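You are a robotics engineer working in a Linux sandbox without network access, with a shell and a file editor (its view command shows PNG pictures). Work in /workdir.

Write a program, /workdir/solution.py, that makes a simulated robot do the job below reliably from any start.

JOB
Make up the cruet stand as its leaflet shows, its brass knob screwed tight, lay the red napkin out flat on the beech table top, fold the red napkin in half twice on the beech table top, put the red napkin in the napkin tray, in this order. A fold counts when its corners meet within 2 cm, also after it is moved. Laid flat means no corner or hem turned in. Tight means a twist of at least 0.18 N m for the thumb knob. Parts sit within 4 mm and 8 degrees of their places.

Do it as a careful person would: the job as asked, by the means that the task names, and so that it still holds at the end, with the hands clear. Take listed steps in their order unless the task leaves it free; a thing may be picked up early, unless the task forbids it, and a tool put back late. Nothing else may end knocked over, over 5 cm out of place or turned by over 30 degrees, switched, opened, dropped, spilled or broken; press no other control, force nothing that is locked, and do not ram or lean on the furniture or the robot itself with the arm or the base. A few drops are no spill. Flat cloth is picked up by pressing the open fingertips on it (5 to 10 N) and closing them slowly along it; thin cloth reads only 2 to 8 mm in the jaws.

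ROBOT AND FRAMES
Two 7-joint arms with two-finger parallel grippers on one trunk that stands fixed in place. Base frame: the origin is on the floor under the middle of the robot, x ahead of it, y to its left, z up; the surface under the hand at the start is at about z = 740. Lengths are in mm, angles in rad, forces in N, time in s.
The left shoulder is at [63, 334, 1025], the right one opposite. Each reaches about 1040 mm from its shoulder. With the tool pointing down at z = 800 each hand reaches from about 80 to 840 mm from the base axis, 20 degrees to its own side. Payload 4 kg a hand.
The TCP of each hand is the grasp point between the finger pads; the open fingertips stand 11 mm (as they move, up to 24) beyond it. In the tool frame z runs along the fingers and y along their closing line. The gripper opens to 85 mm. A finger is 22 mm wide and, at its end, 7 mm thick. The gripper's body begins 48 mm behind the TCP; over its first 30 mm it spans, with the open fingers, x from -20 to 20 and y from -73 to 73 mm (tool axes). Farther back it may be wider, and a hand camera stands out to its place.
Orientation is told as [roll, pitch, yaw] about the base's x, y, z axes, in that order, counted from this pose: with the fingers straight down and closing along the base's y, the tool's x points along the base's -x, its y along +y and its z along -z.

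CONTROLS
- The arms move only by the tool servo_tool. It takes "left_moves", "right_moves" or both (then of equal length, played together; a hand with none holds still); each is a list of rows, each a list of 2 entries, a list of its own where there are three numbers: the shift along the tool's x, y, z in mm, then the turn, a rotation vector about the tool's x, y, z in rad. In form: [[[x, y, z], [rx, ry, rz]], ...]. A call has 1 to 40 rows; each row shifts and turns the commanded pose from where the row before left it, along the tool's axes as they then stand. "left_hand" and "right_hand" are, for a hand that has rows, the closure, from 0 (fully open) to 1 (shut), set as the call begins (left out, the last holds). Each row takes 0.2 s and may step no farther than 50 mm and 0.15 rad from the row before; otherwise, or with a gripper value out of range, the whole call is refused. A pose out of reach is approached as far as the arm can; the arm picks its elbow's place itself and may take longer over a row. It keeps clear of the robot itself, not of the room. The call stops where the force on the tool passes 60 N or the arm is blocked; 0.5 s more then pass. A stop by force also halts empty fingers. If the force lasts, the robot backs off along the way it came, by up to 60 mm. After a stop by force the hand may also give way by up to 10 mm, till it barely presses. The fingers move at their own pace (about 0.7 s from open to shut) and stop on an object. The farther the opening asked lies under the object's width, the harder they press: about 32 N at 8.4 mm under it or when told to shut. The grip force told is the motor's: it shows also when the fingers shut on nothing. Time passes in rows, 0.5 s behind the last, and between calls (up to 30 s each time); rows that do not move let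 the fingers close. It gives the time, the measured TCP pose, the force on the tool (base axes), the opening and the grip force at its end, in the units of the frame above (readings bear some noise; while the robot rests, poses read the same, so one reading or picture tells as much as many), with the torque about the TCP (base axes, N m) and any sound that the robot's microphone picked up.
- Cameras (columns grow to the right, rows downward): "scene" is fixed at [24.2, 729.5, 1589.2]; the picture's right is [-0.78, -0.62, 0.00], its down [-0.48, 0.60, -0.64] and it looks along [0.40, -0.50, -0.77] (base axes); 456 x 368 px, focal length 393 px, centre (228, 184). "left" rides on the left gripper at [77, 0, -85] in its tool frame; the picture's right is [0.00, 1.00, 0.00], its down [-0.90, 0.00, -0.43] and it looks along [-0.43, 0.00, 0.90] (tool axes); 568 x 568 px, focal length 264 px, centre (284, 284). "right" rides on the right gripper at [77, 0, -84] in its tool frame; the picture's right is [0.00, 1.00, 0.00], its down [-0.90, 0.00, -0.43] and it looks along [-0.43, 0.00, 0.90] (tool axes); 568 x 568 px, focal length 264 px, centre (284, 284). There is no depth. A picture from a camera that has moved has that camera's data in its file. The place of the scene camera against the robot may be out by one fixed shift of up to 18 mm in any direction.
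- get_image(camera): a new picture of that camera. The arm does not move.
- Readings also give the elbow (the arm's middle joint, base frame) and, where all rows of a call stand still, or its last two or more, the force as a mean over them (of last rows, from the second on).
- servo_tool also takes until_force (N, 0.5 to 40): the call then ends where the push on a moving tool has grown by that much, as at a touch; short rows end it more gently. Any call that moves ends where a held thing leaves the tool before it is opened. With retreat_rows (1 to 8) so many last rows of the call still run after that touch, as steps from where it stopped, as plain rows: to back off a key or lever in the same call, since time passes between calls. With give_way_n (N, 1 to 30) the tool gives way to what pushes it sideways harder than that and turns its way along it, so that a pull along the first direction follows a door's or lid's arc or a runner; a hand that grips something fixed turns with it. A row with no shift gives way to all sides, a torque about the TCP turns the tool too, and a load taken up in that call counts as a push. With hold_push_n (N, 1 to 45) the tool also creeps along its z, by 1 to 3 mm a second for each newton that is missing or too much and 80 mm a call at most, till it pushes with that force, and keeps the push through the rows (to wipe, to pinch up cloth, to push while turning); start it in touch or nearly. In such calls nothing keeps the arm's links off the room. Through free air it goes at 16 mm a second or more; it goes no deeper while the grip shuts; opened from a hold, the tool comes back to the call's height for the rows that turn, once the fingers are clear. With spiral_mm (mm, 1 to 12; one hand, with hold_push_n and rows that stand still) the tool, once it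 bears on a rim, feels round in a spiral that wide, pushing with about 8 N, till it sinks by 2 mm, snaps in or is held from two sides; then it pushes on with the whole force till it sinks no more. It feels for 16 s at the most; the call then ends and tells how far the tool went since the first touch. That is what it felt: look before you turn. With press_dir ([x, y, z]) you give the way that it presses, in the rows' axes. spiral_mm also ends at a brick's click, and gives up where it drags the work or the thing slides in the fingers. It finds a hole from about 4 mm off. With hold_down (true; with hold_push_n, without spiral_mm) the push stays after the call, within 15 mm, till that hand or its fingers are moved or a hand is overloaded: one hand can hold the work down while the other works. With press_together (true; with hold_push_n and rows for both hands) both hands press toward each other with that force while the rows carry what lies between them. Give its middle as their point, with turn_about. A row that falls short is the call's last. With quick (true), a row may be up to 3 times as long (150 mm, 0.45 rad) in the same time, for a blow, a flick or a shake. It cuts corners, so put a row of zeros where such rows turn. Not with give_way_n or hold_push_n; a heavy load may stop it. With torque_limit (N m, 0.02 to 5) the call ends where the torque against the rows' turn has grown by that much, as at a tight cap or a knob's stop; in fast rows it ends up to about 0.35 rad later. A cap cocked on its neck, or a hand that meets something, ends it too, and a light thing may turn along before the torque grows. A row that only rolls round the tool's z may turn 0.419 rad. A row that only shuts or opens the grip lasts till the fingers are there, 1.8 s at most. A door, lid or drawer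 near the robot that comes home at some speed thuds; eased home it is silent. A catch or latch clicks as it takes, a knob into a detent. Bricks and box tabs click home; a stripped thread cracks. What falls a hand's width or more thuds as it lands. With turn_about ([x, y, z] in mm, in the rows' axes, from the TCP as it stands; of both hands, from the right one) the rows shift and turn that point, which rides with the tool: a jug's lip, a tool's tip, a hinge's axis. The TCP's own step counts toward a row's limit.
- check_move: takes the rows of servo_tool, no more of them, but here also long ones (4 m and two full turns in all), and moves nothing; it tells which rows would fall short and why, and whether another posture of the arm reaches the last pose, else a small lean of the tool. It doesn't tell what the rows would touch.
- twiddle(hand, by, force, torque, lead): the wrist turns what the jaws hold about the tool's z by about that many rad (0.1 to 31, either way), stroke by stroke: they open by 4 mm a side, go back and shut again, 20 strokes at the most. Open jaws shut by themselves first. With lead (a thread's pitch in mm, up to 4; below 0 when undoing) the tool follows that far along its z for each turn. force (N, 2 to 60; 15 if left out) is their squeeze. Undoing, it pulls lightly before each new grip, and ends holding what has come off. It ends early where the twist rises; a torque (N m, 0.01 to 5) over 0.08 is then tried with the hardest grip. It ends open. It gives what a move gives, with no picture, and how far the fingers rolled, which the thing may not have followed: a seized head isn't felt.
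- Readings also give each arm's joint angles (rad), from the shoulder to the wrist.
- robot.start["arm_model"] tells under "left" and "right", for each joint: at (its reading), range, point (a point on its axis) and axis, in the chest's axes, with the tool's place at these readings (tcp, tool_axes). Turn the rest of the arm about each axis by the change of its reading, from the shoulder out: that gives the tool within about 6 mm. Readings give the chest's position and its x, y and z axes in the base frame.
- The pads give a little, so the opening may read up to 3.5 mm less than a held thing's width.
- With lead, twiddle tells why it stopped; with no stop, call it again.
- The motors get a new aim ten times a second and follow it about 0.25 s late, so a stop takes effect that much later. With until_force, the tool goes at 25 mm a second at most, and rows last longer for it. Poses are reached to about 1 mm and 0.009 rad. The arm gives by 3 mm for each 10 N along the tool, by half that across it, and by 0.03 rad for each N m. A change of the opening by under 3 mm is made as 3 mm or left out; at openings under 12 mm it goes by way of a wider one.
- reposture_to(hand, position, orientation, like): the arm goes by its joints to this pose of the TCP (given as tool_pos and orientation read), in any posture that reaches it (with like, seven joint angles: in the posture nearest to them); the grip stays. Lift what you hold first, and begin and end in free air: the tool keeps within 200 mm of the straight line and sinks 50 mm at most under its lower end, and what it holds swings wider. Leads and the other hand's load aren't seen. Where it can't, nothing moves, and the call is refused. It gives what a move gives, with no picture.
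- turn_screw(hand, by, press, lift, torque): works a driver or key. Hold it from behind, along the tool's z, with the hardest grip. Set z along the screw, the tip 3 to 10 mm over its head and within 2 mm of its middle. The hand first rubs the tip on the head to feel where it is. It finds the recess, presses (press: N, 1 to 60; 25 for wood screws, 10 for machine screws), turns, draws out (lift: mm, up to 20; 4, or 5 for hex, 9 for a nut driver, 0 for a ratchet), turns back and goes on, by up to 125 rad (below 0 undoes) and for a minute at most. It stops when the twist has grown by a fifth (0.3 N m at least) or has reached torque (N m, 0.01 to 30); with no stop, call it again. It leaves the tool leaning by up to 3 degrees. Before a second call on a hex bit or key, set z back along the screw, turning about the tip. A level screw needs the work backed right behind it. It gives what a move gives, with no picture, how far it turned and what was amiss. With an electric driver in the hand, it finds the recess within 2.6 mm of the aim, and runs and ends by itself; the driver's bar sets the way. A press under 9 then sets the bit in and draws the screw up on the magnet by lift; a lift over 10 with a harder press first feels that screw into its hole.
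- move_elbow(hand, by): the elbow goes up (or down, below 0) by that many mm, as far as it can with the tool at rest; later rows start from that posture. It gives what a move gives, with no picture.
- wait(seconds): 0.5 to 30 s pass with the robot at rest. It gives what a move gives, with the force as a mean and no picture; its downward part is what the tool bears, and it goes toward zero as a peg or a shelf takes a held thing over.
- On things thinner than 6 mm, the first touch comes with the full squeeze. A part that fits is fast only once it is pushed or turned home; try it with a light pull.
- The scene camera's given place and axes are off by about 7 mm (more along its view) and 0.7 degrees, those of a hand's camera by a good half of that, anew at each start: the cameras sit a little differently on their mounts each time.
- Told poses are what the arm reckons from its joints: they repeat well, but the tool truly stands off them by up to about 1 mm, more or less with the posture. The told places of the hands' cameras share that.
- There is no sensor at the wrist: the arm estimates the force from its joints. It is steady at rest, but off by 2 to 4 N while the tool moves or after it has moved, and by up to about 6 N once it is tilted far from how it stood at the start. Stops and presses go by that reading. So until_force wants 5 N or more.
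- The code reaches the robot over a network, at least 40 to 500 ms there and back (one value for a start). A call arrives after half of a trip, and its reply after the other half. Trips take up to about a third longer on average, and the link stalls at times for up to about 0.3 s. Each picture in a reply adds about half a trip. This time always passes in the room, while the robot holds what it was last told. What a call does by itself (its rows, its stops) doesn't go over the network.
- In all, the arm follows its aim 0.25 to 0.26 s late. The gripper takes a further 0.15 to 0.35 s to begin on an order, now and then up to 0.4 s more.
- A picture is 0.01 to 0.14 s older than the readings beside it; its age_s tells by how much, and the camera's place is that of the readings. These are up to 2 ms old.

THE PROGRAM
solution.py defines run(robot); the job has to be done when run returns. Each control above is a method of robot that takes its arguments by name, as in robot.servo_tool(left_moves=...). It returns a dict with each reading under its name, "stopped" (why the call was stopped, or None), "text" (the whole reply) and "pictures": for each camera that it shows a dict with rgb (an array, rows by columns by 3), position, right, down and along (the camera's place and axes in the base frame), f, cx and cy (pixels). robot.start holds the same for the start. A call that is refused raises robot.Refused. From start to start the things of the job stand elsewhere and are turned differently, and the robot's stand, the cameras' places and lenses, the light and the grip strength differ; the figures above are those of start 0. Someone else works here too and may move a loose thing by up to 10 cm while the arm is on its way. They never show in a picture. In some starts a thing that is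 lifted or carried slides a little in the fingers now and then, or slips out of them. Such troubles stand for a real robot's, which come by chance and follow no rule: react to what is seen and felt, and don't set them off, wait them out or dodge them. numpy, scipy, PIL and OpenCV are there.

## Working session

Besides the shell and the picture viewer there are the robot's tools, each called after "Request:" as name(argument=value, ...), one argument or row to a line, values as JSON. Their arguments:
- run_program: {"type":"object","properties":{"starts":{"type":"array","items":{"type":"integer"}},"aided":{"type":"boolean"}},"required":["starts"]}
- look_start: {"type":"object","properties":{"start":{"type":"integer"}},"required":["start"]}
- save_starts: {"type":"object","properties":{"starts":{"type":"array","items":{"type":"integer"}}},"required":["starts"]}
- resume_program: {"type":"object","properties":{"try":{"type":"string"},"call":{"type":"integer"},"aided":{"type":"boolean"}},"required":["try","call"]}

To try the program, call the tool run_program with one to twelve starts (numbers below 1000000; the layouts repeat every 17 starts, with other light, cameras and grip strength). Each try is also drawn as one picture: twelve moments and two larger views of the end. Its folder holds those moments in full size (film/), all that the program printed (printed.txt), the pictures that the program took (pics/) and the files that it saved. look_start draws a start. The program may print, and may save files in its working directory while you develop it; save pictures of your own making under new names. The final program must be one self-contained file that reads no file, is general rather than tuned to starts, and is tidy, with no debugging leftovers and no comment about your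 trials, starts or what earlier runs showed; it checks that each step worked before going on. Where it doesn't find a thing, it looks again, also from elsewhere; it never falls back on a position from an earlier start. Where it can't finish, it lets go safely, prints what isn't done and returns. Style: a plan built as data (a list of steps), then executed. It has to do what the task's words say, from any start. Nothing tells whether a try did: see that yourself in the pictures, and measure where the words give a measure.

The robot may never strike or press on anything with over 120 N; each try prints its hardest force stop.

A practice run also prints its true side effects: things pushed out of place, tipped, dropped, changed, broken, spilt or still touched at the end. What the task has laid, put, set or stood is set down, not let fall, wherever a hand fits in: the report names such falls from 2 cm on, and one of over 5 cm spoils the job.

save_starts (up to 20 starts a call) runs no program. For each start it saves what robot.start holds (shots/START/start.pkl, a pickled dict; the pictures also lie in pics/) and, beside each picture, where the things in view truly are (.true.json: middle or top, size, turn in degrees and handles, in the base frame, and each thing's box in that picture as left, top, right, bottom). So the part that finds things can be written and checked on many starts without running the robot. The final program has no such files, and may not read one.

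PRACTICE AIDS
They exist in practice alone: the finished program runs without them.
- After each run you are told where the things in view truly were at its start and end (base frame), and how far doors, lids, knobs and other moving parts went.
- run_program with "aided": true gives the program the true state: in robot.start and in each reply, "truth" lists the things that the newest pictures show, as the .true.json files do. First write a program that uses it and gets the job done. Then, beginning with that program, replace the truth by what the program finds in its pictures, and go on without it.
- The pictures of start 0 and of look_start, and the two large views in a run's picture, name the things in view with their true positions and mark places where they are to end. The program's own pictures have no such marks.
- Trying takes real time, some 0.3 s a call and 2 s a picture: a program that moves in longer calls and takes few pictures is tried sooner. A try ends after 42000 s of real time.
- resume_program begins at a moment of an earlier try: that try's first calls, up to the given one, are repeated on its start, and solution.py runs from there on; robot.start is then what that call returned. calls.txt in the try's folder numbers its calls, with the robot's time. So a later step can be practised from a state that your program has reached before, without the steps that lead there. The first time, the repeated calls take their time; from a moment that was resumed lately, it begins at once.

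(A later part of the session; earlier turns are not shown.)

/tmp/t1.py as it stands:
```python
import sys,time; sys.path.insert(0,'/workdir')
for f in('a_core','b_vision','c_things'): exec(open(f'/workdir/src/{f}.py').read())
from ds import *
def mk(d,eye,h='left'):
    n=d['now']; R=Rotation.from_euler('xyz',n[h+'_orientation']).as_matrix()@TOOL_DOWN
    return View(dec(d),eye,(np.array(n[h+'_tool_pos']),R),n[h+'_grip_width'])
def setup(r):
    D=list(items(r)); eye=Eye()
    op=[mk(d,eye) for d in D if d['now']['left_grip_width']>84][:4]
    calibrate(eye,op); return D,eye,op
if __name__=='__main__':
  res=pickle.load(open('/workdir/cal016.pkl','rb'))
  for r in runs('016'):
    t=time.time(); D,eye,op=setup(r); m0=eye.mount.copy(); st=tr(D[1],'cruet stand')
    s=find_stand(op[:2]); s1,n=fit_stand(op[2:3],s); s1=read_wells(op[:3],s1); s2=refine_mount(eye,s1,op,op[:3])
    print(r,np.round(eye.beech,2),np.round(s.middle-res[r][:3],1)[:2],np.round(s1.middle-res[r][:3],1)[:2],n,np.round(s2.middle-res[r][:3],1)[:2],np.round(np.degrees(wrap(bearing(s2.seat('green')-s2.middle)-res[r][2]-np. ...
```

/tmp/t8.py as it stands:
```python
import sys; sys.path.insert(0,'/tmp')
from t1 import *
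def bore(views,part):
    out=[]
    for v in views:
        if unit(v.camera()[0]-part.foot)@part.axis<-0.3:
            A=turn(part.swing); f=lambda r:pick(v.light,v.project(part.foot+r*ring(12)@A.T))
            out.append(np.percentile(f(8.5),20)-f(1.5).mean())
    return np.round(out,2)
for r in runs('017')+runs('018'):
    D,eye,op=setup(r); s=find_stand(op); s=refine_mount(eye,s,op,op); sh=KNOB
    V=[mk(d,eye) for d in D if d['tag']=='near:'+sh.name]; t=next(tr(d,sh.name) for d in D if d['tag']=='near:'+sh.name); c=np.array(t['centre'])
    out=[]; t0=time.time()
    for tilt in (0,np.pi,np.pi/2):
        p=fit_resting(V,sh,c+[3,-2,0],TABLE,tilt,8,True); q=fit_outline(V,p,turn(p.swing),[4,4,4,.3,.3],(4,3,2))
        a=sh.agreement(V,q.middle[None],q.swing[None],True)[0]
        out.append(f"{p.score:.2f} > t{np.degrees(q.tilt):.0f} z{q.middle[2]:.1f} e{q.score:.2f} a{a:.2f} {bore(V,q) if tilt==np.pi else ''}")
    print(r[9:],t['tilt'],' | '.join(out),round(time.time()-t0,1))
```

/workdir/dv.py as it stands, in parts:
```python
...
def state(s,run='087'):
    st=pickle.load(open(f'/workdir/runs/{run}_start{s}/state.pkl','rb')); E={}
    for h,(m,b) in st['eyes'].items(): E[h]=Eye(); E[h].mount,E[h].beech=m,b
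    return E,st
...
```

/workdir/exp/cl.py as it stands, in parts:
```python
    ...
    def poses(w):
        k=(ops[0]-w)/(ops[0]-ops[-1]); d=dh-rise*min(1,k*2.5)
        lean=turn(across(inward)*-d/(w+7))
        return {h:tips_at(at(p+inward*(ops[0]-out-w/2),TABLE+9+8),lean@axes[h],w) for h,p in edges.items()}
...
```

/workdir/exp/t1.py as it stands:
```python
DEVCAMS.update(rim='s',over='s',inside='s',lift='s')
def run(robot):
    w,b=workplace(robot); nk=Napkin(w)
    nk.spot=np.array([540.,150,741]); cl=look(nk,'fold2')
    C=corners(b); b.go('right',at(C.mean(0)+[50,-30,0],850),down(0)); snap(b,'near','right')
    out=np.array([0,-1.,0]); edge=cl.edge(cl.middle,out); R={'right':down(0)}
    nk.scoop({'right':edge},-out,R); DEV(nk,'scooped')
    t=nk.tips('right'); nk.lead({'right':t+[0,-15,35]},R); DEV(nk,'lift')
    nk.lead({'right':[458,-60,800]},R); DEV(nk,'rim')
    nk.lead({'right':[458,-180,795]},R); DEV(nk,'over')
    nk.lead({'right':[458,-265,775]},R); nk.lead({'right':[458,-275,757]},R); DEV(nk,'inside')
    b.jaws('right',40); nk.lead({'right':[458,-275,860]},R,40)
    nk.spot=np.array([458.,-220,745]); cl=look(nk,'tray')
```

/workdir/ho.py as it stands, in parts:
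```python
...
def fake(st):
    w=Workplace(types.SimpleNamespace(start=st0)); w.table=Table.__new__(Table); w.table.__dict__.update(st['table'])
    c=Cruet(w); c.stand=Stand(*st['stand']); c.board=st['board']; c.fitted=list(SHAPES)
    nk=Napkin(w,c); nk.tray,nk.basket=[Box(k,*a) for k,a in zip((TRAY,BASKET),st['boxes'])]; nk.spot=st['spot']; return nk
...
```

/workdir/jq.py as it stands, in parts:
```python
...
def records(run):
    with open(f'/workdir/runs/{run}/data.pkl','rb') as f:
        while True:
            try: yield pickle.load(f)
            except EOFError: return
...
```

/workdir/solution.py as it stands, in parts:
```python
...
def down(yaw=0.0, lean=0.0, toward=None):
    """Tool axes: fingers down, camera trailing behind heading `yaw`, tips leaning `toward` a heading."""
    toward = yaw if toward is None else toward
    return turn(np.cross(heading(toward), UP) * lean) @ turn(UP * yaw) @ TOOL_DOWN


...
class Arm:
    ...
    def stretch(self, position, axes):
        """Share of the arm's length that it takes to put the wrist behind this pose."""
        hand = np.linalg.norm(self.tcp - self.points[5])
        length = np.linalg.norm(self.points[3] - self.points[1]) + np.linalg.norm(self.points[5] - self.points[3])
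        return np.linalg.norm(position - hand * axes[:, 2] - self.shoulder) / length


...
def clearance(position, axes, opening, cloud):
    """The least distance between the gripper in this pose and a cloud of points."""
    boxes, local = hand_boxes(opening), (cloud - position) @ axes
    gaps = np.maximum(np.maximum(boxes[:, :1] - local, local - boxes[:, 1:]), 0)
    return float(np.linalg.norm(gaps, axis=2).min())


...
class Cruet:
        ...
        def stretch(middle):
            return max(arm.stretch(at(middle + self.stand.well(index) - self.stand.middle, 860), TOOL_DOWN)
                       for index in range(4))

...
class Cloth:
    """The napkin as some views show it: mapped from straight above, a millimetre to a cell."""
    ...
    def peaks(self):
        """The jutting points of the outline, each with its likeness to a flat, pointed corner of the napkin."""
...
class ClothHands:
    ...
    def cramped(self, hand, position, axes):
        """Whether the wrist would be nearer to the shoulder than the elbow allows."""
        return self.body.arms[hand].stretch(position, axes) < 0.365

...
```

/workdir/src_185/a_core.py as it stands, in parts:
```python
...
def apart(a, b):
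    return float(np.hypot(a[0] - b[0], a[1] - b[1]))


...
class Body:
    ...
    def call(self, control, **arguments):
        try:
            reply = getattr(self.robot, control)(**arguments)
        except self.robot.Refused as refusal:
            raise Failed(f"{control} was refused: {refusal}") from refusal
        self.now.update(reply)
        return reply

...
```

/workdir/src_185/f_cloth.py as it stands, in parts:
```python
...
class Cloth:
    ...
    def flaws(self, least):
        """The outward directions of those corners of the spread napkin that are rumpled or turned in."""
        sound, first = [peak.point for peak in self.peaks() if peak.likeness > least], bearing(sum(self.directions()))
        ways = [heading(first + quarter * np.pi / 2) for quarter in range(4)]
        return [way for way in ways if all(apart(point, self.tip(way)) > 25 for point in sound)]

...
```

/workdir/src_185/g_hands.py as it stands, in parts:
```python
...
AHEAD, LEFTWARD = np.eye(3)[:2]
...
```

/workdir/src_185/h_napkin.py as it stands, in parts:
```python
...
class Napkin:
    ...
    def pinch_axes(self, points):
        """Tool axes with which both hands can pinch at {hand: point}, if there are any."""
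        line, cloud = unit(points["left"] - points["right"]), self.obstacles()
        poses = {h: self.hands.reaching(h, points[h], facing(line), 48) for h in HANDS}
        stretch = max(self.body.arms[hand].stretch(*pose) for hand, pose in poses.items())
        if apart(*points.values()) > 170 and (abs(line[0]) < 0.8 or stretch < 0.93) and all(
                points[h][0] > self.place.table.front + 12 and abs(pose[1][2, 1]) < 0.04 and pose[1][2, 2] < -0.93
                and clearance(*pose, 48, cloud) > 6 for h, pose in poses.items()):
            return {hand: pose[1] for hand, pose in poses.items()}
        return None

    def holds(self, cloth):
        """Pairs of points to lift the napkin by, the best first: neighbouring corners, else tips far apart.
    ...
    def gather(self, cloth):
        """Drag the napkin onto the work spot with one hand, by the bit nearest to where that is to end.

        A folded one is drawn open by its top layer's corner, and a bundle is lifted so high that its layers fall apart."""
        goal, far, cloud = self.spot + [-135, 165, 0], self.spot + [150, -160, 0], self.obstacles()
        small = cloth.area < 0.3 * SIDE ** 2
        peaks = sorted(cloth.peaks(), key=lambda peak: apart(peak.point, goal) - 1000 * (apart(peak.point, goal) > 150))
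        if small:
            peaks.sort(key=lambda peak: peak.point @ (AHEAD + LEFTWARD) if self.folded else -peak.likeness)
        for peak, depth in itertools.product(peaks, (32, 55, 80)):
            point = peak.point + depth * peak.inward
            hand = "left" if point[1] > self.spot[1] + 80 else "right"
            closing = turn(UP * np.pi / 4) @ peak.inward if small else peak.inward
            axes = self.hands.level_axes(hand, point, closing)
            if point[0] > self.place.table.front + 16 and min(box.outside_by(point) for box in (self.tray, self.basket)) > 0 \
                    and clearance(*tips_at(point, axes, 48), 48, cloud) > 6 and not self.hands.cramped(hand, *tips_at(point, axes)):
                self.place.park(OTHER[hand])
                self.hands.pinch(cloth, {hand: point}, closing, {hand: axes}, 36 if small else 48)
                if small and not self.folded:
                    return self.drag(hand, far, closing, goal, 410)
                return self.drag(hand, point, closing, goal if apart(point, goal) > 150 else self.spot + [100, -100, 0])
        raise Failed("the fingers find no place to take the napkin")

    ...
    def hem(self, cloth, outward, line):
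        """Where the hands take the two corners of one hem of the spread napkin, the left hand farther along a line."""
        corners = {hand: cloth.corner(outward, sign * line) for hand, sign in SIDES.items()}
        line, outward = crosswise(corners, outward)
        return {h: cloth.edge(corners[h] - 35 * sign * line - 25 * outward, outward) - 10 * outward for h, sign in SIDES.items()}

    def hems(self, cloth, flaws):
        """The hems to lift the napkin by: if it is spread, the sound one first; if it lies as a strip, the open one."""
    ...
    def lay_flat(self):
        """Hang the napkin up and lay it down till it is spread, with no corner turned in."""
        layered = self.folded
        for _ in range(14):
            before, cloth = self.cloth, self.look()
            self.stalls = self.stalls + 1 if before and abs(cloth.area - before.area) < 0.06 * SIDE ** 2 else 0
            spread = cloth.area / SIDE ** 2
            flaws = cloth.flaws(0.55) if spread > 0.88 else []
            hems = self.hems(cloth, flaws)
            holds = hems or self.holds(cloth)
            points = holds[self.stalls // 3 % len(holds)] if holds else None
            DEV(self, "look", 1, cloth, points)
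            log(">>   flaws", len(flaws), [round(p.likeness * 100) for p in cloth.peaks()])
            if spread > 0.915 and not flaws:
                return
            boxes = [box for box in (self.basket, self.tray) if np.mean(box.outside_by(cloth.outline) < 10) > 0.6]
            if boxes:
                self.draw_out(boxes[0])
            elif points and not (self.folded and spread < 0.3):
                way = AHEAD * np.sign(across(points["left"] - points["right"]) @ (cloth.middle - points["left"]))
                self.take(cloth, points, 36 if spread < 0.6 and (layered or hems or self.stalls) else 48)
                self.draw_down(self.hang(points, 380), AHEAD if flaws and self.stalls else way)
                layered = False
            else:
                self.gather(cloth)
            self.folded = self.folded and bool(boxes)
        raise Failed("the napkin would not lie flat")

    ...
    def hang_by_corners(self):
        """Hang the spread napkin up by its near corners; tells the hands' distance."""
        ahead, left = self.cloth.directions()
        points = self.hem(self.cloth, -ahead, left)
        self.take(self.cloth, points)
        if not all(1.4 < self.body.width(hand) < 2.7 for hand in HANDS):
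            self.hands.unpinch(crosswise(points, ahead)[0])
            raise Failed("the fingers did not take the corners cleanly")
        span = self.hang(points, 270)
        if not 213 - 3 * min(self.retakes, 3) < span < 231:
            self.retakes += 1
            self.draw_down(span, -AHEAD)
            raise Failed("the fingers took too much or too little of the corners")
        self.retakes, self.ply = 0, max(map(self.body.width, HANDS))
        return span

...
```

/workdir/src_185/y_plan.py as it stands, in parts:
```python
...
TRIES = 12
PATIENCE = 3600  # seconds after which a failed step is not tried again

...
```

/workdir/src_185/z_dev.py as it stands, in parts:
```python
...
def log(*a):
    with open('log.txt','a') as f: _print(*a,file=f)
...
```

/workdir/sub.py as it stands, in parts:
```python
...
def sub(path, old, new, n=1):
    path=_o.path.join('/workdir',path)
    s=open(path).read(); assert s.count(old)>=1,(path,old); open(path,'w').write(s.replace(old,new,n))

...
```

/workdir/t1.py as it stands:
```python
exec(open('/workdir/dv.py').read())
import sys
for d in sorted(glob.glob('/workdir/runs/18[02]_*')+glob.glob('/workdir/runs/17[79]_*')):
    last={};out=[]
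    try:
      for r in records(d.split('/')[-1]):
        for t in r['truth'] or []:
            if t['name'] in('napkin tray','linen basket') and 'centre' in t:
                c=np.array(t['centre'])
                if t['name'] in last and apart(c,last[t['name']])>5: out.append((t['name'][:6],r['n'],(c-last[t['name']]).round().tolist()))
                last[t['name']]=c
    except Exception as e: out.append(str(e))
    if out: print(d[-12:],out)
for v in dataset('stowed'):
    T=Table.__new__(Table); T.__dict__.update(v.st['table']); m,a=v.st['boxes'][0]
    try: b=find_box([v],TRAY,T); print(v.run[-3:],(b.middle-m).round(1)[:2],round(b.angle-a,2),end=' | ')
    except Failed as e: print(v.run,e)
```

```bash
cd /workdir && cat t8.py; python3 t8.py 185; grep -n "^#7\(5[5-9]\|6\|7\)" runs/185_start204/log.txt | grep -v "^[0-9]*:#7[0-9] " | cut -c1-210
```

```text
import re,glob,ast,numpy as np,sys
for f in sorted(sum((glob.glob(f'/workdir/runs/{r}*/log.txt') for r in sys.argv[1:]),[])):
    on=False
    for l in open(f):
        if l.startswith('== STEP'): on=bool(re.match(r'== STEP fold the napkin in half \d',l)); rows=[]; C=None
        elif on and (m:=re.match(r'#\d+ +pic \w+ (\[\[.*\]\])',l)) and C is None: C=np.array(eval(m[1])); rows=[]
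        elif on and l[0]=='#' and 'servo' in l:
            rows.append({m[1]:(np.array(eval(m[3])),eval(m[4]),float(m[5]),int(m[2])) for m in re.finditer(r' ([LR])(\d+) (\[.*?\]).*?F(\[.*?\]) w(\S+)',l)})
        elif on and (m:=re.match(r'>>   taut(\d+)',l)) and C is not None:
            i=next(i for i,r in enumerate(rows) if len(r)==2 and r['L'][3]==7 and r['L'][2]>40); o=[]
            for h,s in (('L',1),('R',-1)):
                idle=next(r[h] for r in rows[i-1::-1] if h in r); a,b=rows[i][h],rows[i+1][h]; c=C[np.argmin(np.linalg.norm(C[:,:2]-a[0][:2],axis=1))]
                o.append(f"{h} {(a[0]-c)[0]:3.0f} {s*(c-a[0])[1]:3.0f} cz{c[2]-740:2.0f} z{a[0][2]-760:4.1f} {b[0][2]-760:4.1f} F{idle[1][2]:2d} {a[1][2]:2d} {b[1][2]:2d}")
            print(f.split('start')[1][:3],m[1],*o,'' if 225<int(m[1])<236 else '<<'); on=False
199 258 L  11  26 cz 1 z 2.6  5.7 F 0  6  7 R   6  38 cz 1 z 2.6  5.6 F 1  8  7 <<
199 229 L   8  33 cz 3 z 2.4  5.7 F-1  6  4 R   8  34 cz 3 z 2.4  5.7 F 0  6  5 
199 229 L  10  34 cz 3 z 2.6  5.5 F-2  5  4 R  14  35 cz 1 z 2.3  5.4 F-1  7  5 
200 228 L  14  34 cz 1 z 2.6  5.3 F 1  2  5 R   9  35 cz 1 z 2.6  5.5 F 0  6  5 
200 229 L  19  35 cz 2 z 2.4  5.1 F-2  6  8 R  14  42 cz 1 z 2.5  5.1 F 0  8  8 
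201 197 L  27  38 cz 1 z 2.9  6.6 F 2  4  8 R  13  39 cz 1 z 2.4  5.7 F 0  7  5 <<
201 229 L   5  31 cz 9 z 2.4  5.6 F 2  8  5 R  10  35 cz 1 z 2.6  5.4 F-1  7  4 
201 229 L   3  33 cz 6 z 2.4  5.5 F 0  9  6 R  15  28 cz 1 z 2.5  5.8 F-4  7  8 
202 229 L   8  35 cz 4 z 2.1  5.3 F 1  7  6 R   9  39 cz 1 z 3.4  6.3 F 3  7  5 
202 232 L   1  39 cz 1 z 2.3  5.0 F 0  7  6 R   9  33 cz 1 z 3.4  6.4 F 0  8  7 
202 195 L  13  36 cz 1 z 2.2  5.7 F 1  9  7 R   7  36 cz 2 z 3.4  6.2 F 0  6  7 <<
203 231 L   3  33 cz 8 z 2.2  5.4 F 0  7  5 R  11  33 cz 2 z 4.4  7.3 F-1  7  3 
203 230 L   4  35 cz 5 z 2.4  5.6 F 0  6  4 R  10  32 cz 1 z 4.4  7.1 F-1  5  7 
204 231 L  10  34 cz 2 z 2.1  5.1 F 0  8  8 R   6  24 cz17 z 2.2  5.4 F 1  7  4 
204 245 L   8  35 cz 1 z 2.7  5.9 F 1  1  7 R   6  42 cz 1 z 2.4  5.1 F 0  5  6 <<
204 231 L   7  31 cz 1 z 3.7  5.3 F 1  1  8 R   8  35 cz 1 z 2.3  5.1 F-1  7  8 
205 246 L  11  30 cz 4 z 2.4  5.2 F 0  6  6 R   6  35 cz 1 z 2.5  5.3 F-1  8  7 <<
205 215 L  10  34 cz 6 z 2.4  5.6 F 2  5  7 R   1  38 cz 1 z 2.6  5.3 F 0  6  5 <<
205 230 L  11  34 cz 2 z 2.4  5.4 F-1  5  7 R  11  32 cz 1 z 2.6  5.6 F-2  6  4 
206 229 L   7  33 cz10 z 2.7  5.6 F 1  5  6 R  12  37 cz 1 z 2.5  5.4 F 0  6  4 
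206 214 L  12  37 cz 1 z 2.7  6.0 F 2  5  6 R  13  31 cz 2 z 2.5  5.4 F 0  7  6 <<
206 236 L  10  38 cz 3 z 2.7  5.9 F 1  7 10 R  13  33 cz 1 z 2.4  5.3 F 1  7  7 <<
207 229 L   6  41 cz 1 z 2.4  5.3 F 0  8  8 R   8  32 cz10 z 2.6  5.7 F-2  6  5 
207 230 L  11  36 cz 6 z 2.5  5.4 F-1  7  7 R  12  34 cz 6 z 2.7  5.9 F 0  7  7 
207 230 L  14  36 cz 5 z 2.4  5.6 F 0  6  7 R  15  36 cz 1 z 2.7  5.6 F-1  5  6 
208 230 L  13  33 cz 4 z 2.4  5.5 F-1  6  7 R   5  35 cz 1 z 2.2  5.6 F-1  7  6 
208 230 L   8  34 cz 3 z 2.3  5.2 F-3  8  7 R   9  35 cz 1 z 2.3  5.4 F 0  8  5 
208 230 L   5  36 cz 1 z 2.3  5.4 F-2  6  9 R  10  34 cz 2 z 2.4  5.5 F-2  7  6 
211 230 L  18  36 cz 5 z 2.6  5.4 F 0  8  8 R  12  36 cz 1 z 3.0  6.1 F 0  7  7 
211 228 L  11  33 cz 1 z 2.6  5.4 F 0  6  4 R   3  31 cz 8 z 2.9  6.0 F 1  7  4 
214 232 L  13  36 cz 1 z 2.4  5.5 F 0  6  6 R  12  30 cz 1 z 1.6  4.9 F 1  6  4 
905:#755 1559.5 servo L23 [480.6, 419.5, 1079.4] [0.0, 0.0, 3.14] q[1.4, -0.0, 1.4, 0.2] F[0, 1, -1] w84.8 g0.0  [4s] 
909:#756 1560.4 servo L1 [479.9, 420.3, 1080.0] [0.0, 0.01, -3.14] q[1.4, -0.0, 1.4, 0.2] F[-1, 1, -1] w84.8 g0.1  [1s] 
910:#757 1564.4 servo R12 [479.7, 115.2, 1041.4] [0.0, -0.0, -0.0] q[0.7, -0.1, 1.7, 2.4] F[-2, -1, 0] w85.1 g0.0  [2s] 
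911:#758   pic right [[385.0, -292.0, 748.0], [388.0, -293.0, 754.0], [384.0, -295.0, 755.0], [386.0, -283.0, 755.0]] 0.26
912:#759 1567.7 servo R6 [599.5, -103.8, 1061.6] [-0.0, -0.2, 0.0] q[1.1, -0.1, 1.3, 2.8] F[0, 0, 0] w85.1 g0.0  [5s] 
913:#760   pic right [[385.0, -292.0, 748.0], [388.0, -293.0, 754.0], [384.0, -295.0, 755.0], [386.0, -283.0, 755.0]] 0.26
914:#761 1570.6 servo R4 [420.1, -104.2, 1060.8] [0.0, -0.01, 0.0] q[1.5, -0.1, 1.4, 2.6] F[1, -1, 0] w85.1 g0.0  [2s] 
915:#762   pic right [[385.0, -292.0, 748.0], [388.0, -293.0, 754.0], [384.0, -295.0, 755.0], [386.0, -283.0, 755.0]] 0.26
918:#763 1574.8 servo R9 [479.4, -399.0, 1081.5] [0.0, -0.0, -1.2] q[1.4, -0.2, 1.5, 2.3] F[0, 0, 0] w85.1 g0.1  [3s] 
919:#764 1579.2 servo R11 [360.5, -248.8, 930.3] [-0.0, -0.26, 0.28] q[2.3, 0.1, 0.6, 3.1] F[0, -1, 0] w85.1 g0.1  [3s] 
920:#765   pic right [[385.0, -292.0, 748.0], [388.0, -293.0, 754.0], [384.0, -295.0, 755.0], [386.0, -283.0, 755.0]] 0.26
921:#766 1586.0 servo R28 [409.9, -259.3, 905.2] [-0.0, 0.0, -3.14] q[2.0, 0.3, 0.9, -0.5] F[0, 0, -1] w36.0 g0.0  [4s] 
922:#767 1587.9 servo R2 [411.2, -260.8, 835.1] [0.0, 0.0, -3.14] q[2.1, 0.6, 0.7, -0.7] F[-1, 0, 1] w36.0 g0.1  [1s] 
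923:#768   pic right [[385.0, -292.0, 748.0], [388.0, -293.0, 754.0], [384.0, -295.0, 755.0], [386.0, -283.0, 755.0]] 0.26
924:#769 1589.5 servo R2 [411.2, -258.9, 776.8] [-0.0, 0.0, -3.14] q[2.2, 0.8, 0.6, -1.0] F[0, -1, 0] w36.0 g0.1  [1s] 
925:#770 1590.5 servo R1 [410.2, -259.6, 776.0] [0.01, 0.0, 3.14] q[2.2, 0.8, 0.6, -1.0] F[0, -1, 0] w36.0 g0.1  [3s] 
926:#771 1591.4 servo R1 [410.2, -259.7, 775.0] [-0.0, 0.0, 3.14] q[2.2, 0.8, 0.6, -1.0] F[0, -1, 0] w36.0 g0.0  [2s] 
927:#772 1593.6 servo R7 [411.6, -259.3, 771.1] [0.0, 0.0, 3.14] q[2.2, 0.9, 0.5, -1.0] F[-1, -1, 6] w36.5 g0.5  [8s] 
928:#773 1595.7 servo R7 [410.7, -257.7, 772.3] [0.0, 0.01, -3.13] q[2.2, 0.9, 0.5, -1.0] F[0, 0, 7] w1.9 g38.0  [11s] 
929:#774 1597.3 servo R4 [409.4, -259.0, 836.9] [0.0, 0.0, -3.14] q[2.1, 0.7, 0.7, -0.8] F[-1, -1, 0] w1.9 g37.3  [7s] 
930:#775 1599.2 servo R6 [395.7, -140.6, 838.8] [0.0, 0.0, -3.02] q[2.0, 0.7, 0.8, -1.0] F[0, -1, 0] w1.9 g37.8  [8s] 
931:#776 1601.4 servo R17 [385.3, -44.1, 827.4] [-0.0, 0.0, -3.02] q[1.9, 1.3, 1.5, -1.7] F[-1, -1, 1] w1.9 g37.7  [10s] {'right hand out of reach, approached as far as the arm can': 'row 6 (row 6: joint 1 at i
933:#777 1602.8 servo L3 [480.1, 419.9, 1080.1] [0.0, 0.01, -3.14] q[1.4, -0.0, 1.4, 0.2] F[0, 0, -1] w84.8 g0.0 R3 [385.1, -44.5, 827.4] [-0.0, 0.0, -3.02] q[1.9, 1.3, 1.5, -1.7] F[-1, -1, 1] w1.9 g37.5  [5s] 
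934:#778 1603.7 servo R1 [385.3, -45.5, 837.4] [-0.0, 0.0, -3.02] q[1.9, 1.3, 1.5, -1.7] F[-1, -2, -1] w1.9 g38.1  [3s] 
935:#779 1605.0 servo R3 [387.0, -46.0, 802.1] [-0.0, 0.01, -3.03] q[1.9, 1.3, 1.4, -1.7] F[0, -2, -1] w1.9 g38.0  [4s] {'right hand out of reach, approached as far as the arm can': 'row 3 (row 3: joint 1 at it
```

```bash
cd /workdir && cat > t9.py <<'EOF'
import re,glob,sys,collections
R=collections.defaultdict(list)
for f in sorted(sum((glob.glob(f'/workdir/runs/{r}*/log.txt') for r in sys.argv[1:]),[])):
    on=False; last=None; x=0; taut=0; op=0; cur=None
    for l in open(f):
        if m:=re.match(r'#\d+ \S+ servo L\d+ \[([\d.]+)',l): x=float(m[1])
        elif m:=re.match(r'>>   taut(\d+)',l): taut=int(m[1])
        elif m:=re.match(r'>> look call.*open (\S+) area (\S+)',l): op=round(float(m[2])*100)
        elif l.startswith('>>   laid'): last=('far' if x>520 else 'near')+('F' if on else '')+('' if 225<taut<236 else '~')
        elif l.startswith('== STEP'):
            on=bool(re.match(r'== STEP fold the napkin in half \d',l))
            if on: cur=last
        elif on and l.startswith('!! FAILED'):
            R[cur].append(f'{op}:'+('C' if 'cleanly' in l else f'T{taut}'))
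            if 'cleanly' in l: last='unpinch'
        elif (m:=re.match(r'>> RESULT1 (\d+)',l)) and cur: R[cur].append(f'{op}:{m[1]}'); cur=None
for k,v in R.items(): print(k,len(v),sum(x.split(':')[1][0] in 'CT' for x in v),*v)
EOF
python3 t9.py 181 182 183 184 185; grep -h -A1 "servo R7.* w[123]\.[0-9] g" runs/185_*/log.txt | grep "servo R[0-9]* " | grep -v " L[0-9]" | grep -o "R[2-6] \[[^F]*" | head -30
```

```text
far 28 5 95:29 96:14 94:14 92:129 97:5 97:C 96:T244 96:28 94:8 93:8 95:53 92:14 95:11 92:3 95:10 96:17 94:11 94:9 94:T258 93:7 93:C 95:9 95:T245 97:14 93:5 96:18 97:32 92:18
near 26 4 96:T247 93:9 94:C 95:6 92:9 95:130 93:15 92:C 95:20 94:23 95:9 93:30 96:33 94:19 93:7 96:11 94:9 93:T197 96:22 96:10 96:13 94:11 96:13 94:15 94:10 94:2
nearF~ 7 4 96:7 94:20 94:T197 94:T261 93:T244 94:T215 96:45
far~ 7 3 94:T247 93:12 94:6 93:T220 94:13 95:10 95:C
near~ 17 7 95:10 94:12 95:C 92:T221 96:T218 95:28 93:14 92:14 94:14 93:18 94:15 96:C 95:C 96:11 92:T246 93:C 96:15
unpinch 3 2 94:12 94:T195 93:T214
R4 [352.4, -354.1, 837.0] [0.0, 0.0, -3.14] q[2.3, -0.3, 0.5, 0.4] 
R3 [734.0, -306.3, 832.9] [0.0, 0.01, -0.06] q[0.7, 0.5, 1.4, 2.8] 
R3 [739.4, -115.9, 828.8] [0.0, -0.08, -0.37] q[0.6, 0.5, 1.4, 2.3] 
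R4 [409.4, -259.0, 836.9] [0.0, 0.0, -3.14] q[2.1, 0.7, 0.7, -0.8] 
R3 [517.8, 59.5, 799.7] [-0.0, -0.0, 0.35] q[1.2, 0.5, 1.1, 2.5] 
R3 [673.1, -161.3, 834.4] [0.0, 0.01, 0.02] q[1.0, 0.6, 1.3, 2.6] 
R4 [389.4, -252.7, 836.6] [0.0, 0.0, 3.14] q[2.2, -1.0, 1.0, 0.8] 
R4 [291.1, 9.5, 834.9] [0.0, 0.01, -0.14] q[1.9, 0.4, 0.7, 1.6] 
R4 [326.2, 184.8, 800.1] [0.0, -0.0, -0.21] q[1.3, 0.4, 1.0, 1.5] 
```

```bash
cd /workdir && cat > /tmp/p.py <<'EOF'
exec(open('/workdir/sub.py').read())
H='/workdir/src/h_napkin.py'; Y='/workdir/src/y_plan.py'
sub(H,"and clearance(*pose, 48, cloud) > 6 for h, pose in poses.items()):","and clearance(*pose, 48, cloud) > 6 and not self.hands.cramped(h, *pose) for h, pose in poses.items()):")
sub(H,'''            holds = hems or self.holds(cloth)
            points = holds[self.stalls // 3 % len(holds)] if holds else None
''','''            holds = (hems or self.holds(cloth))[:2] + [None]
            points = holds[self.stalls // 3 % len(holds)]
''')
sub(H,'''till it is spread, with no corner turned in."""''','''till it is spread, with no corner turned in; if that stalls, take it another way."""''')
sub(H,'''        for peak, depth in itertools.product(peaks, (32, 55, 80)):''','''        for peak, depth in itertools.product(peaks[self.stalls // 2 % 4:] + peaks, (32, 55, 80)):''')
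sub(Y,'PATIENCE = 3600','PATIENCE = 7200')
EOF
python3 /tmp/p.py; S=0 ./mk.sh exp/dv2.py exp/full.py
cat > /tmp/h2.py <<'EOF'
exec(open('/workdir/ho.py').read().split('def one')[0])
run='185_start207'
d='/workdir/runs/'+run; E,st=state(int(run.split('start')[1]),run[:3]); nk=fake(st)
for p in ([262,263,772],[280,263,760],[300,263,760],[320,234,760],[280,200,760]): print(p,nk.body.arms['left'].stretch(np.array(p,float),down(np.pi)))
ns=[int(x) for x in re.findall(r'>> look call (\d+)',open(d+'/log.txt').read())][-1:]
for v in (view(r,E) for r in records(run) if r['n'] in ns):
    cl=Cloth([v],nk.spot,480); print(nk.hems(cl,[]),nk.holds(cl))
EOF
timeout 100 python3 /tmp/h2.py; grep -A3 "^#1089" runs/185_start207/log.txt | cut -c1-520; python3 fin.py; sed -n 1,30p solution.py; grep -n "#" solution.py
```

```text
[262, 263, 772] 0.29768481542620373
[280, 263, 760] 0.3165608724849061
[300, 263, 760] 0.34205360189426953
[320, 234, 760] 0.3801428914198871
[280, 200, 760] 0.35248030622090004
[] [{'left': array([323.19351535, 280.28668805, 741.        ]), 'right': array([400.64447901,  20.41617699, 741.        ])}, {'left': array([332.45123225, 283.21165833, 741.        ]), 'right': array([347.59049365,  26.02856246, 741.        ])}]
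#1089   pic right [[213.0, 265.0, 737.0], [229.0, 291.0, 717.0], [278.0, -22.0, 741.0], [275.0, -21.0, 748.0]] 0.5
#1090 2013.4 servo L3 [267.3, 264.9, 810.9] [-0.0, -0.0, -3.09] q[2.5, 0.8, 0.4, -1.2] F[-2, 2, -1] w35.5 g0.2 R3 [282.1, 12.5, 793.2] [0.0, 0.0, -3.09] q[2.0, 0.3, 0.6, -1.2] F[-1, 1, 0] w35.9 g0.1  [2s] {'left hand out of reach, approached as far as the arm can': 'row 2 (row 2: joint 4 at its end (1 is at the shoulder); short by 19.0 mm and 0.0 rad)'}
!! FAILED lay the napkin out flat 1090 the left hand cannot reach [262. 263. 772.] 
#1091 2014.6 servo L3 [267.3, 265.0, 811.0] [-0.0, -0.0, -3.09] q[2.5, 0.8, 0.4, -1.2] F[-2, 2, -1] w35.5 g0.2 R3 [282.1, 12.4, 793.1] [0.0, 0.0, -3.09] q[2.0, 0.3, 0.6, -1.2] F[-1, 1, 0] w35.9 g0.0  [1s] 
unused: []
undefined: set() lines 2585 widest 142
"""Cruet stand and napkin: assemble the stand, then spread, fold and stow the napkin."""
import collections
import contextlib
import functools
import itertools

import cv2
import numpy as np
from scipy import ndimage, optimize, spatial
from scipy.spatial.transform import Rotation

HANDS = ("left", "right")
UP = np.array([0.0, 0.0, 1.0])
TOOL_DOWN = np.diag([-1.0, 1.0, -1.0])
FULL_OPENING = 85.0


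class Failed(Exception):
    """A step did not work out; the plan may try it again."""


class OutOfReach(Failed):
    """An arm fell short of a pose."""


# ---------------------------------------------------------------- geometry

def unit(v):
    v = np.asarray(v, float)
    return v / max(np.linalg.norm(v), 1e-9)
26:# ---------------------------------------------------------------- geometry
72:# ---------------------------------------------------------------- arm model
122:# ---------------------------------------------------------------- motion
267:# ---------------------------------------------------------------- cameras
272:# Bounds on log brightness, log red/green and log green/blue, each counted from the beech top's.
289:# Edges of one open fingertip in the tool frame, each with its brighter side on the right.
492:# ---------------------------------------------------------------- the stand and its parts
844:# ---------------------------------------------------------------- the table
888:# ---------------------------------------------------------------- the workplace
962:# ---------------------------------------------------------------- making up the cruet stand
981:    # ---- looking
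1097:    # ---- choosing poses
1184:    # ---- handling
1369:    # ---- steps
1521:# ---------------------------------------------------------------- the napkin tray and the linen basket
1591:# ---------------------------------------------------------------- seeing the napkin
1754:# ---------------------------------------------------------------- handling cloth
1794:JUT = {"left": 28.0, "right": 32.0}  # how far a corner is slid over the table's edge
1795:TAB = {"left": 24.0, "right": 32.0}  # how deep it is taken between the pads
1796:SPLAY = {"left": 0.0, "right": 0.15}  # how far the hand should then be turned away from that edge
2036:# ---------------------------------------------------------------- the napkin's steps
2052:    # ---- looking
2090:    # ---- spreading
2294:    # ---- folding
2456:    # ---- stowing
2514:# ---------------------------------------------------------------- the plan
2519:PATIENCE = 7200  # seconds after which a failed step is not tried again
```

```bash
cd /workdir && cat > /tmp/p.py <<'EOF'
exec(open('/workdir/sub.py').read())
H='/workdir/src/h_napkin.py'
sub(H,"        points = self.hem(self.cloth, -ahead, left)\n","        points, least = self.hem(self.cloth, -ahead, left), 213 - 3 * min(self.retakes, 3)\n        self.retakes += 1\n")
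sub(H,"        if not 213 - 3 * min(self.retakes, 3) < span < 231:\n            self.retakes += 1\n","        if not least < span < 231:\n")
sub(H,'''; if that stalls, take it another way."""
        layered = self.folded
        for _ in range(14):''','''; if that stalls, take it another way.

        Near corners that could not be taken for folding count as rumpled."""
        layered = self.folded
        for rounds in range(14):''')
sub(H,"            flaws = cloth.flaws(0.55) if spread > 0.88 else []\n","            flaws = cloth.flaws(0.55) if spread > 0.88 else []\n            if self.retakes and not rounds:\n                flaws.append(-AHEAD)\n")
sub(H,"and clearance(*pose, 48, cloud) > 6 and not self.hands.cramped(h, *pose) for h, pose in poses.items()):","and clearance(*pose, 48, cloud) > 6 for h, pose in poses.items()):")
sub(H,'''        stretch = max(self.body.arms[hand].stretch(*pose) for hand, pose in poses.items())
        if apart(*points.values()) > 170 and (abs(line[0]) < 0.8 or stretch < 0.93) and all(''','''        stretches = [self.body.arms[hand].stretch(*pose) for hand, pose in poses.items()]
        if apart(*points.values()) > 170 and min(stretches) > 0.345 and (abs(line[0]) < 0.8 or max(stretches) < 0.93) and all(''')
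EOF
python3 /tmp/p.py; S=0 ./mk.sh exp/dv2.py exp/full.py
cat >> /tmp/h2.py <<'EOF'
print(nk.body.arms['left'].stretch(np.array([267.3,264.9,810.9]),down(np.pi)))
def DEV(*a): pass
nk.look=lambda:(setattr(nk,'cloth',cl),cl)[1]
nk.take=lambda c,p,o=48:print('take',[q.round()[:2].tolist() for q in p.values()],o); nk.hang=lambda *a:222; nk.draw_down=lambda *a:None
nk.place.park=lambda h:None; nk.hands.pinch=lambda c,p,*a:print('pinch',p); nk.drag=lambda *a:None
try: nk.lay_flat()
except Failed as e: print(e)
n=[int(x) for x in re.findall(r'>> look call (\d+).*open 0.99',open(d+'/log.txt').read())][0]
cl=Cloth([next(view(r,E) for r in records(run) if r['n']==n)],nk.spot,480); nk.body.width=lambda h:2.
nk.lay_flat(); nk.hang=lambda *a:200
try: nk.hang_by_corners()
except Failed as e: print(e)
nk.lay_flat(); nk.hang=lambda *a:222; print(nk.hang_by_corners(),nk.retakes)
EOF
timeout 100 python3 /tmp/h2.py | tail -24; python3 fin.py
```

```text
[320, 234, 760] 0.3801428914198871
[280, 200, 760] 0.35248030622090004
[{'left': array([305.37893478, 268.69956497, 741.        ]), 'right': array([325.21562923,  16.56647143, 741.        ])}] [{'left': array([323.19351535, 280.28668805, 741.        ]), 'right': array([400.64447901,  20.41617699, 741.        ])}, {'left': array([332.45123225, 283.21165833, 741.        ]), 'right': array([347.59049365,  26.02856246, 741.        ])}]
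0.32098553423499293
take [[305.0, 269.0], [325.0, 17.0]] 36
take [[305.0, 269.0], [325.0, 17.0]] 36
take [[305.0, 269.0], [325.0, 17.0]] 36
pinch {'left': array([334.14931802, 286.83332986, 741.        ])}
pinch {'left': array([338.16871073, 268.59294941, 741.        ])}
pinch {'left': array([338.16871073, 268.59294941, 741.        ])}
take [[305.0, 269.0], [325.0, 17.0]] 36
take [[305.0, 269.0], [325.0, 17.0]] 36
take [[305.0, 269.0], [325.0, 17.0]] 36
pinch {'right': array([403.59592968,  17.71637349, 741.        ])}
pinch {'left': array([334.14931802, 286.83332986, 741.        ])}
pinch {'left': array([334.14931802, 286.83332986, 741.        ])}
take [[305.0, 269.0], [325.0, 17.0]] 36
take [[305.0, 269.0], [325.0, 17.0]] 36
the napkin would not lie flat
take [[346.0, 238.0], [342.0, -10.0]] 48
the fingers took too much or too little of the corners
take [[612.0, 251.0], [371.0, 258.0]] 48
take [[346.0, 238.0], [342.0, -10.0]] 48
222 0
unused: []
undefined: set() lines 2589 widest 142
```

```bash
cd /workdir && python3 - <<'EOF'
import re,glob
for f in sorted(glob.glob('runs/18[2-5]_*/log.txt')):
    p=None
    for l in open(f):
        if m:=re.match(r'#(\d+) \S+ servo L\d+ (\[.*?\]).* R\d+ (\[.*?\])',l): q=(m[1],eval(m[2]),eval(m[3]))
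        elif m:=re.match(r'>> look call.*open (\S+)',l):
            if p: print(f[5:18],op,p,'->',m[1]); p=None
            op=m[1]
        elif l.startswith('>>   pinched') and abs(q[1][0]-q[2][0])>2*abs(q[1][1]-q[2][1]): p=q
        elif p and l.startswith('!! FAILED'): print('   ',l[:100].strip())
EOF
sed -n 2514,2590p solution.py
```

```text
182_start153/ 0.45 ('772', [663.6, 48.9, 766.0], [475.7, -39.3, 765.3]) -> 0.79
182_start156/ 0.6 ('418', [633.8, 83.8, 766.8], [460.3, 26.8, 765.7]) -> 0.76
182_start156/ 0.76 ('458', [380.0, 10.3, 766.6], [608.6, -12.2, 765.7]) -> 0.94
182_start165/ 0.43 ('722', [361.8, 18.6, 765.9], [538.4, -20.6, 765.4]) -> 0.71
183_start164/ 0.64 ('600', [366.2, 198.8, 766.7], [545.3, 141.6, 765.8]) -> 0.91
183_start171/ 0.32 ('573', [381.4, 190.5, 766.7], [538.8, 136.1, 765.9]) -> 0.7
183_start174/ 0.65 ('956', [635.0, 160.4, 766.3], [409.1, 127.9, 767.4]) -> 0.84
183_start182/ 0.77 ('392', [603.1, 179.0, 768.5], [383.9, 109.9, 766.5]) -> 0.91
183_start182/ 0.8 ('726', [321.9, 140.7, 766.0], [547.1, 111.8, 765.7]) -> 0.96
183_start186/ 0.69 ('584', [688.6, 138.7, 765.2], [455.1, 105.9, 766.4]) -> 0.96
184_start188/ 0.76 ('507', [616.9, -31.2, 765.5], [409.0, -80.2, 766.3]) -> 0.92
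184_start190/ 0.6 ('802', [613.3, 235.9, 767.7], [438.9, 181.9, 766.2]) -> 0.83
184_start190/ 0.83 ('835', [595.2, 20.8, 765.4], [364.0, 2.1, 765.5]) -> 0.93
184_start191/ 0.26 ('1038', [339.6, -81.3, 765.4], [518.5, -108.4, 765.4]) -> 0.7
184_start192/ 0.8 ('409', [606.7, 226.6, 764.9], [376.9, 176.0, 765.8]) -> 0.94
184_start192/ 0.86 ('648', [569.5, 214.4, 765.4], [345.9, 207.0, 766.0]) -> 0.96
184_start193/ 0.76 ('801', [353.0, -89.4, 766.3], [579.4, -102.7, 765.8]) -> 0.96
184_start195/ 0.84 ('1019', [448.7, -64.8, 765.7], [678.1, -78.1, 765.3]) -> 0.89
184_start196/ 0.66 ('726', [674.2, 188.8, 765.7], [468.8, 89.8, 765.4]) -> 0.96
184_start196/ 0.69 ('1039', [398.5, 151.2, 766.4], [606.2, 56.2, 765.3]) -> 0.98
184_start198/ 0.78 ('901', [347.3, 0.6, 765.8], [579.5, -9.5, 765.8]) -> 0.77
185_start200/ 0.86 ('573', [639.2, 90.8, 765.5], [411.9, 80.2, 766.8]) -> 0.97
185_start203/ 0.87 ('834', [434.1, -118.5, 765.9], [661.9, -142.0, 768.0]) -> 0.96
185_start204/ 0.68 ('426', [608.8, 250.0, 765.2], [392.1, 175.1, 765.4]) -> 0.95
185_start204/ 0.96 ('1013', [608.2, 268.3, 764.9], [373.6, 265.0, 765.4]) -> 0.84
185_start205/ 0.93 ('557', [645.6, 198.7, 765.6], [390.6, 229.1, 765.8]) -> 0.83
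185_start206/ 0.78 ('739', [593.1, 101.1, 765.6], [363.3, 39.5, 765.8]) -> 0.94
185_start208/ 0.88 ('467', [595.4, -45.0, 767.5], [356.1, -65.8, 765.2]) -> 0.95
185_start211/ 0.9 ('720', [648.3, 200.1, 765.6], [431.1, 173.1, 766.2]) -> 0.98
185_start214/ 0.94 ('566', [577.3, 165.2, 765.7], [337.2, 175.1, 764.4]) -> 0.95
                action()
        hands.holding = ()


# ---------------------------------------------------------------- the plan

Step = collections.namedtuple("Step", "name action let_go back", defaults=[0])
TROUBLES = (Failed, ArithmeticError, LookupError, ValueError, cv2.error)
TRIES = 12
PATIENCE = 7200  # seconds after which a failed step is not tried again


def make_plan(cruet, napkin):
    """The steps in their order, each with its way to free the hands and how many steps to go back after a failure."""
    def fitting(shape):
        return functools.partial(cruet.fit, shape)

    def checking(length):
        return functools.partial(napkin.check_fold, length)

    return [Step("find the cruet stand and its parts", cruet.survey, cruet.let_go),
            Step("put the post over the rod", fitting(POST), cruet.let_go),
            Step("start the knob on the thread", cruet.start_knob, cruet.let_go),
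            Step("screw the knob down", cruet.tighten_knob, cruet.let_go),
            Step("bring the wells within reach", cruet.bring_stand_in_reach, cruet.let_go),
            *(Step(f"put the {shape.name} in its well", fitting(shape), cruet.let_go) for shape in BOTTLES),
            Step("make room on the beech top", cruet.clear_stand_away, cruet.let_go),
            Step("make sure the knob is tight", cruet.tighten_knob, cruet.let_go),
            Step("check the cruet stand", cruet.check, cruet.let_go),
            Step("find the tray and the basket", napkin.survey, napkin.let_go),
            Step("lay the napkin out flat", napkin.lay_flat, napkin.let_go),
            Step("fold the napkin in half", napkin.fold_once, napkin.let_go, back=1),
            Step("check the first fold", checking(SIDE), napkin.let_go, back=2),
            Step("fold the napkin in half again", napkin.fold_twice, napkin.let_go, back=1),
            Step("check the second fold", checking(HALF), napkin.let_go, back=4),
            Step("put the napkin in the tray", napkin.stow, napkin.let_go, back=1),
            Step("check the napkin in the tray", napkin.check_tray, napkin.let_go, back=6),
            Step("draw the right hand clear", functools.partial(napkin.place.park, "right"), napkin.let_go),
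            Step("check the cruet stand again", cruet.check, cruet.let_go),
            Step("draw the left hand clear", functools.partial(cruet.place.park, "left"), cruet.let_go)]


def carry_out(step):
    """Do a step and tell whether it worked; if it did not, the hands are freed."""
    try:
        step.action()
        return True
    except TROUBLES as trouble:
        print(f"Trouble with '{step.name}': {trouble}")
    try:
        step.let_go()
    except TROUBLES as trouble:
        print(f"Trouble while letting go: {trouble}")
    return False


def execute(plan, body):
    index, failures = 0, collections.Counter()
    while index < len(plan):
        step = plan[index]
        if carry_out(step):
            index += 1
            continue
        failures[step.name] += 1
        if failures[step.name] >= TRIES or body.now["time_s"] > PATIENCE:
            print("Not done:", "; ".join(left.name for left in plan[index:]))
            return
        index -= step.back
    print("All steps are done.")


def run(robot):
    place = Workplace(robot)
    cruet = Cruet(place)
    execute(make_plan(cruet, Napkin(place, cruet)), place.body)
```

```bash
cd /workdir && python3 fin.py && rm -rf src_186 && cp -r src src_186 && cp solution.py final_186.py && grep -n "open(\|import \|truth" solution.py
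```

```text
unused: []
undefined: set() lines 2589 widest 142
2:import collections
3:import contextlib
4:import functools
5:import itertools
7:import cv2
8:import numpy as np
9:from scipy import ndimage, optimize, spatial
10:from scipy.spatial.transform import Rotation
```

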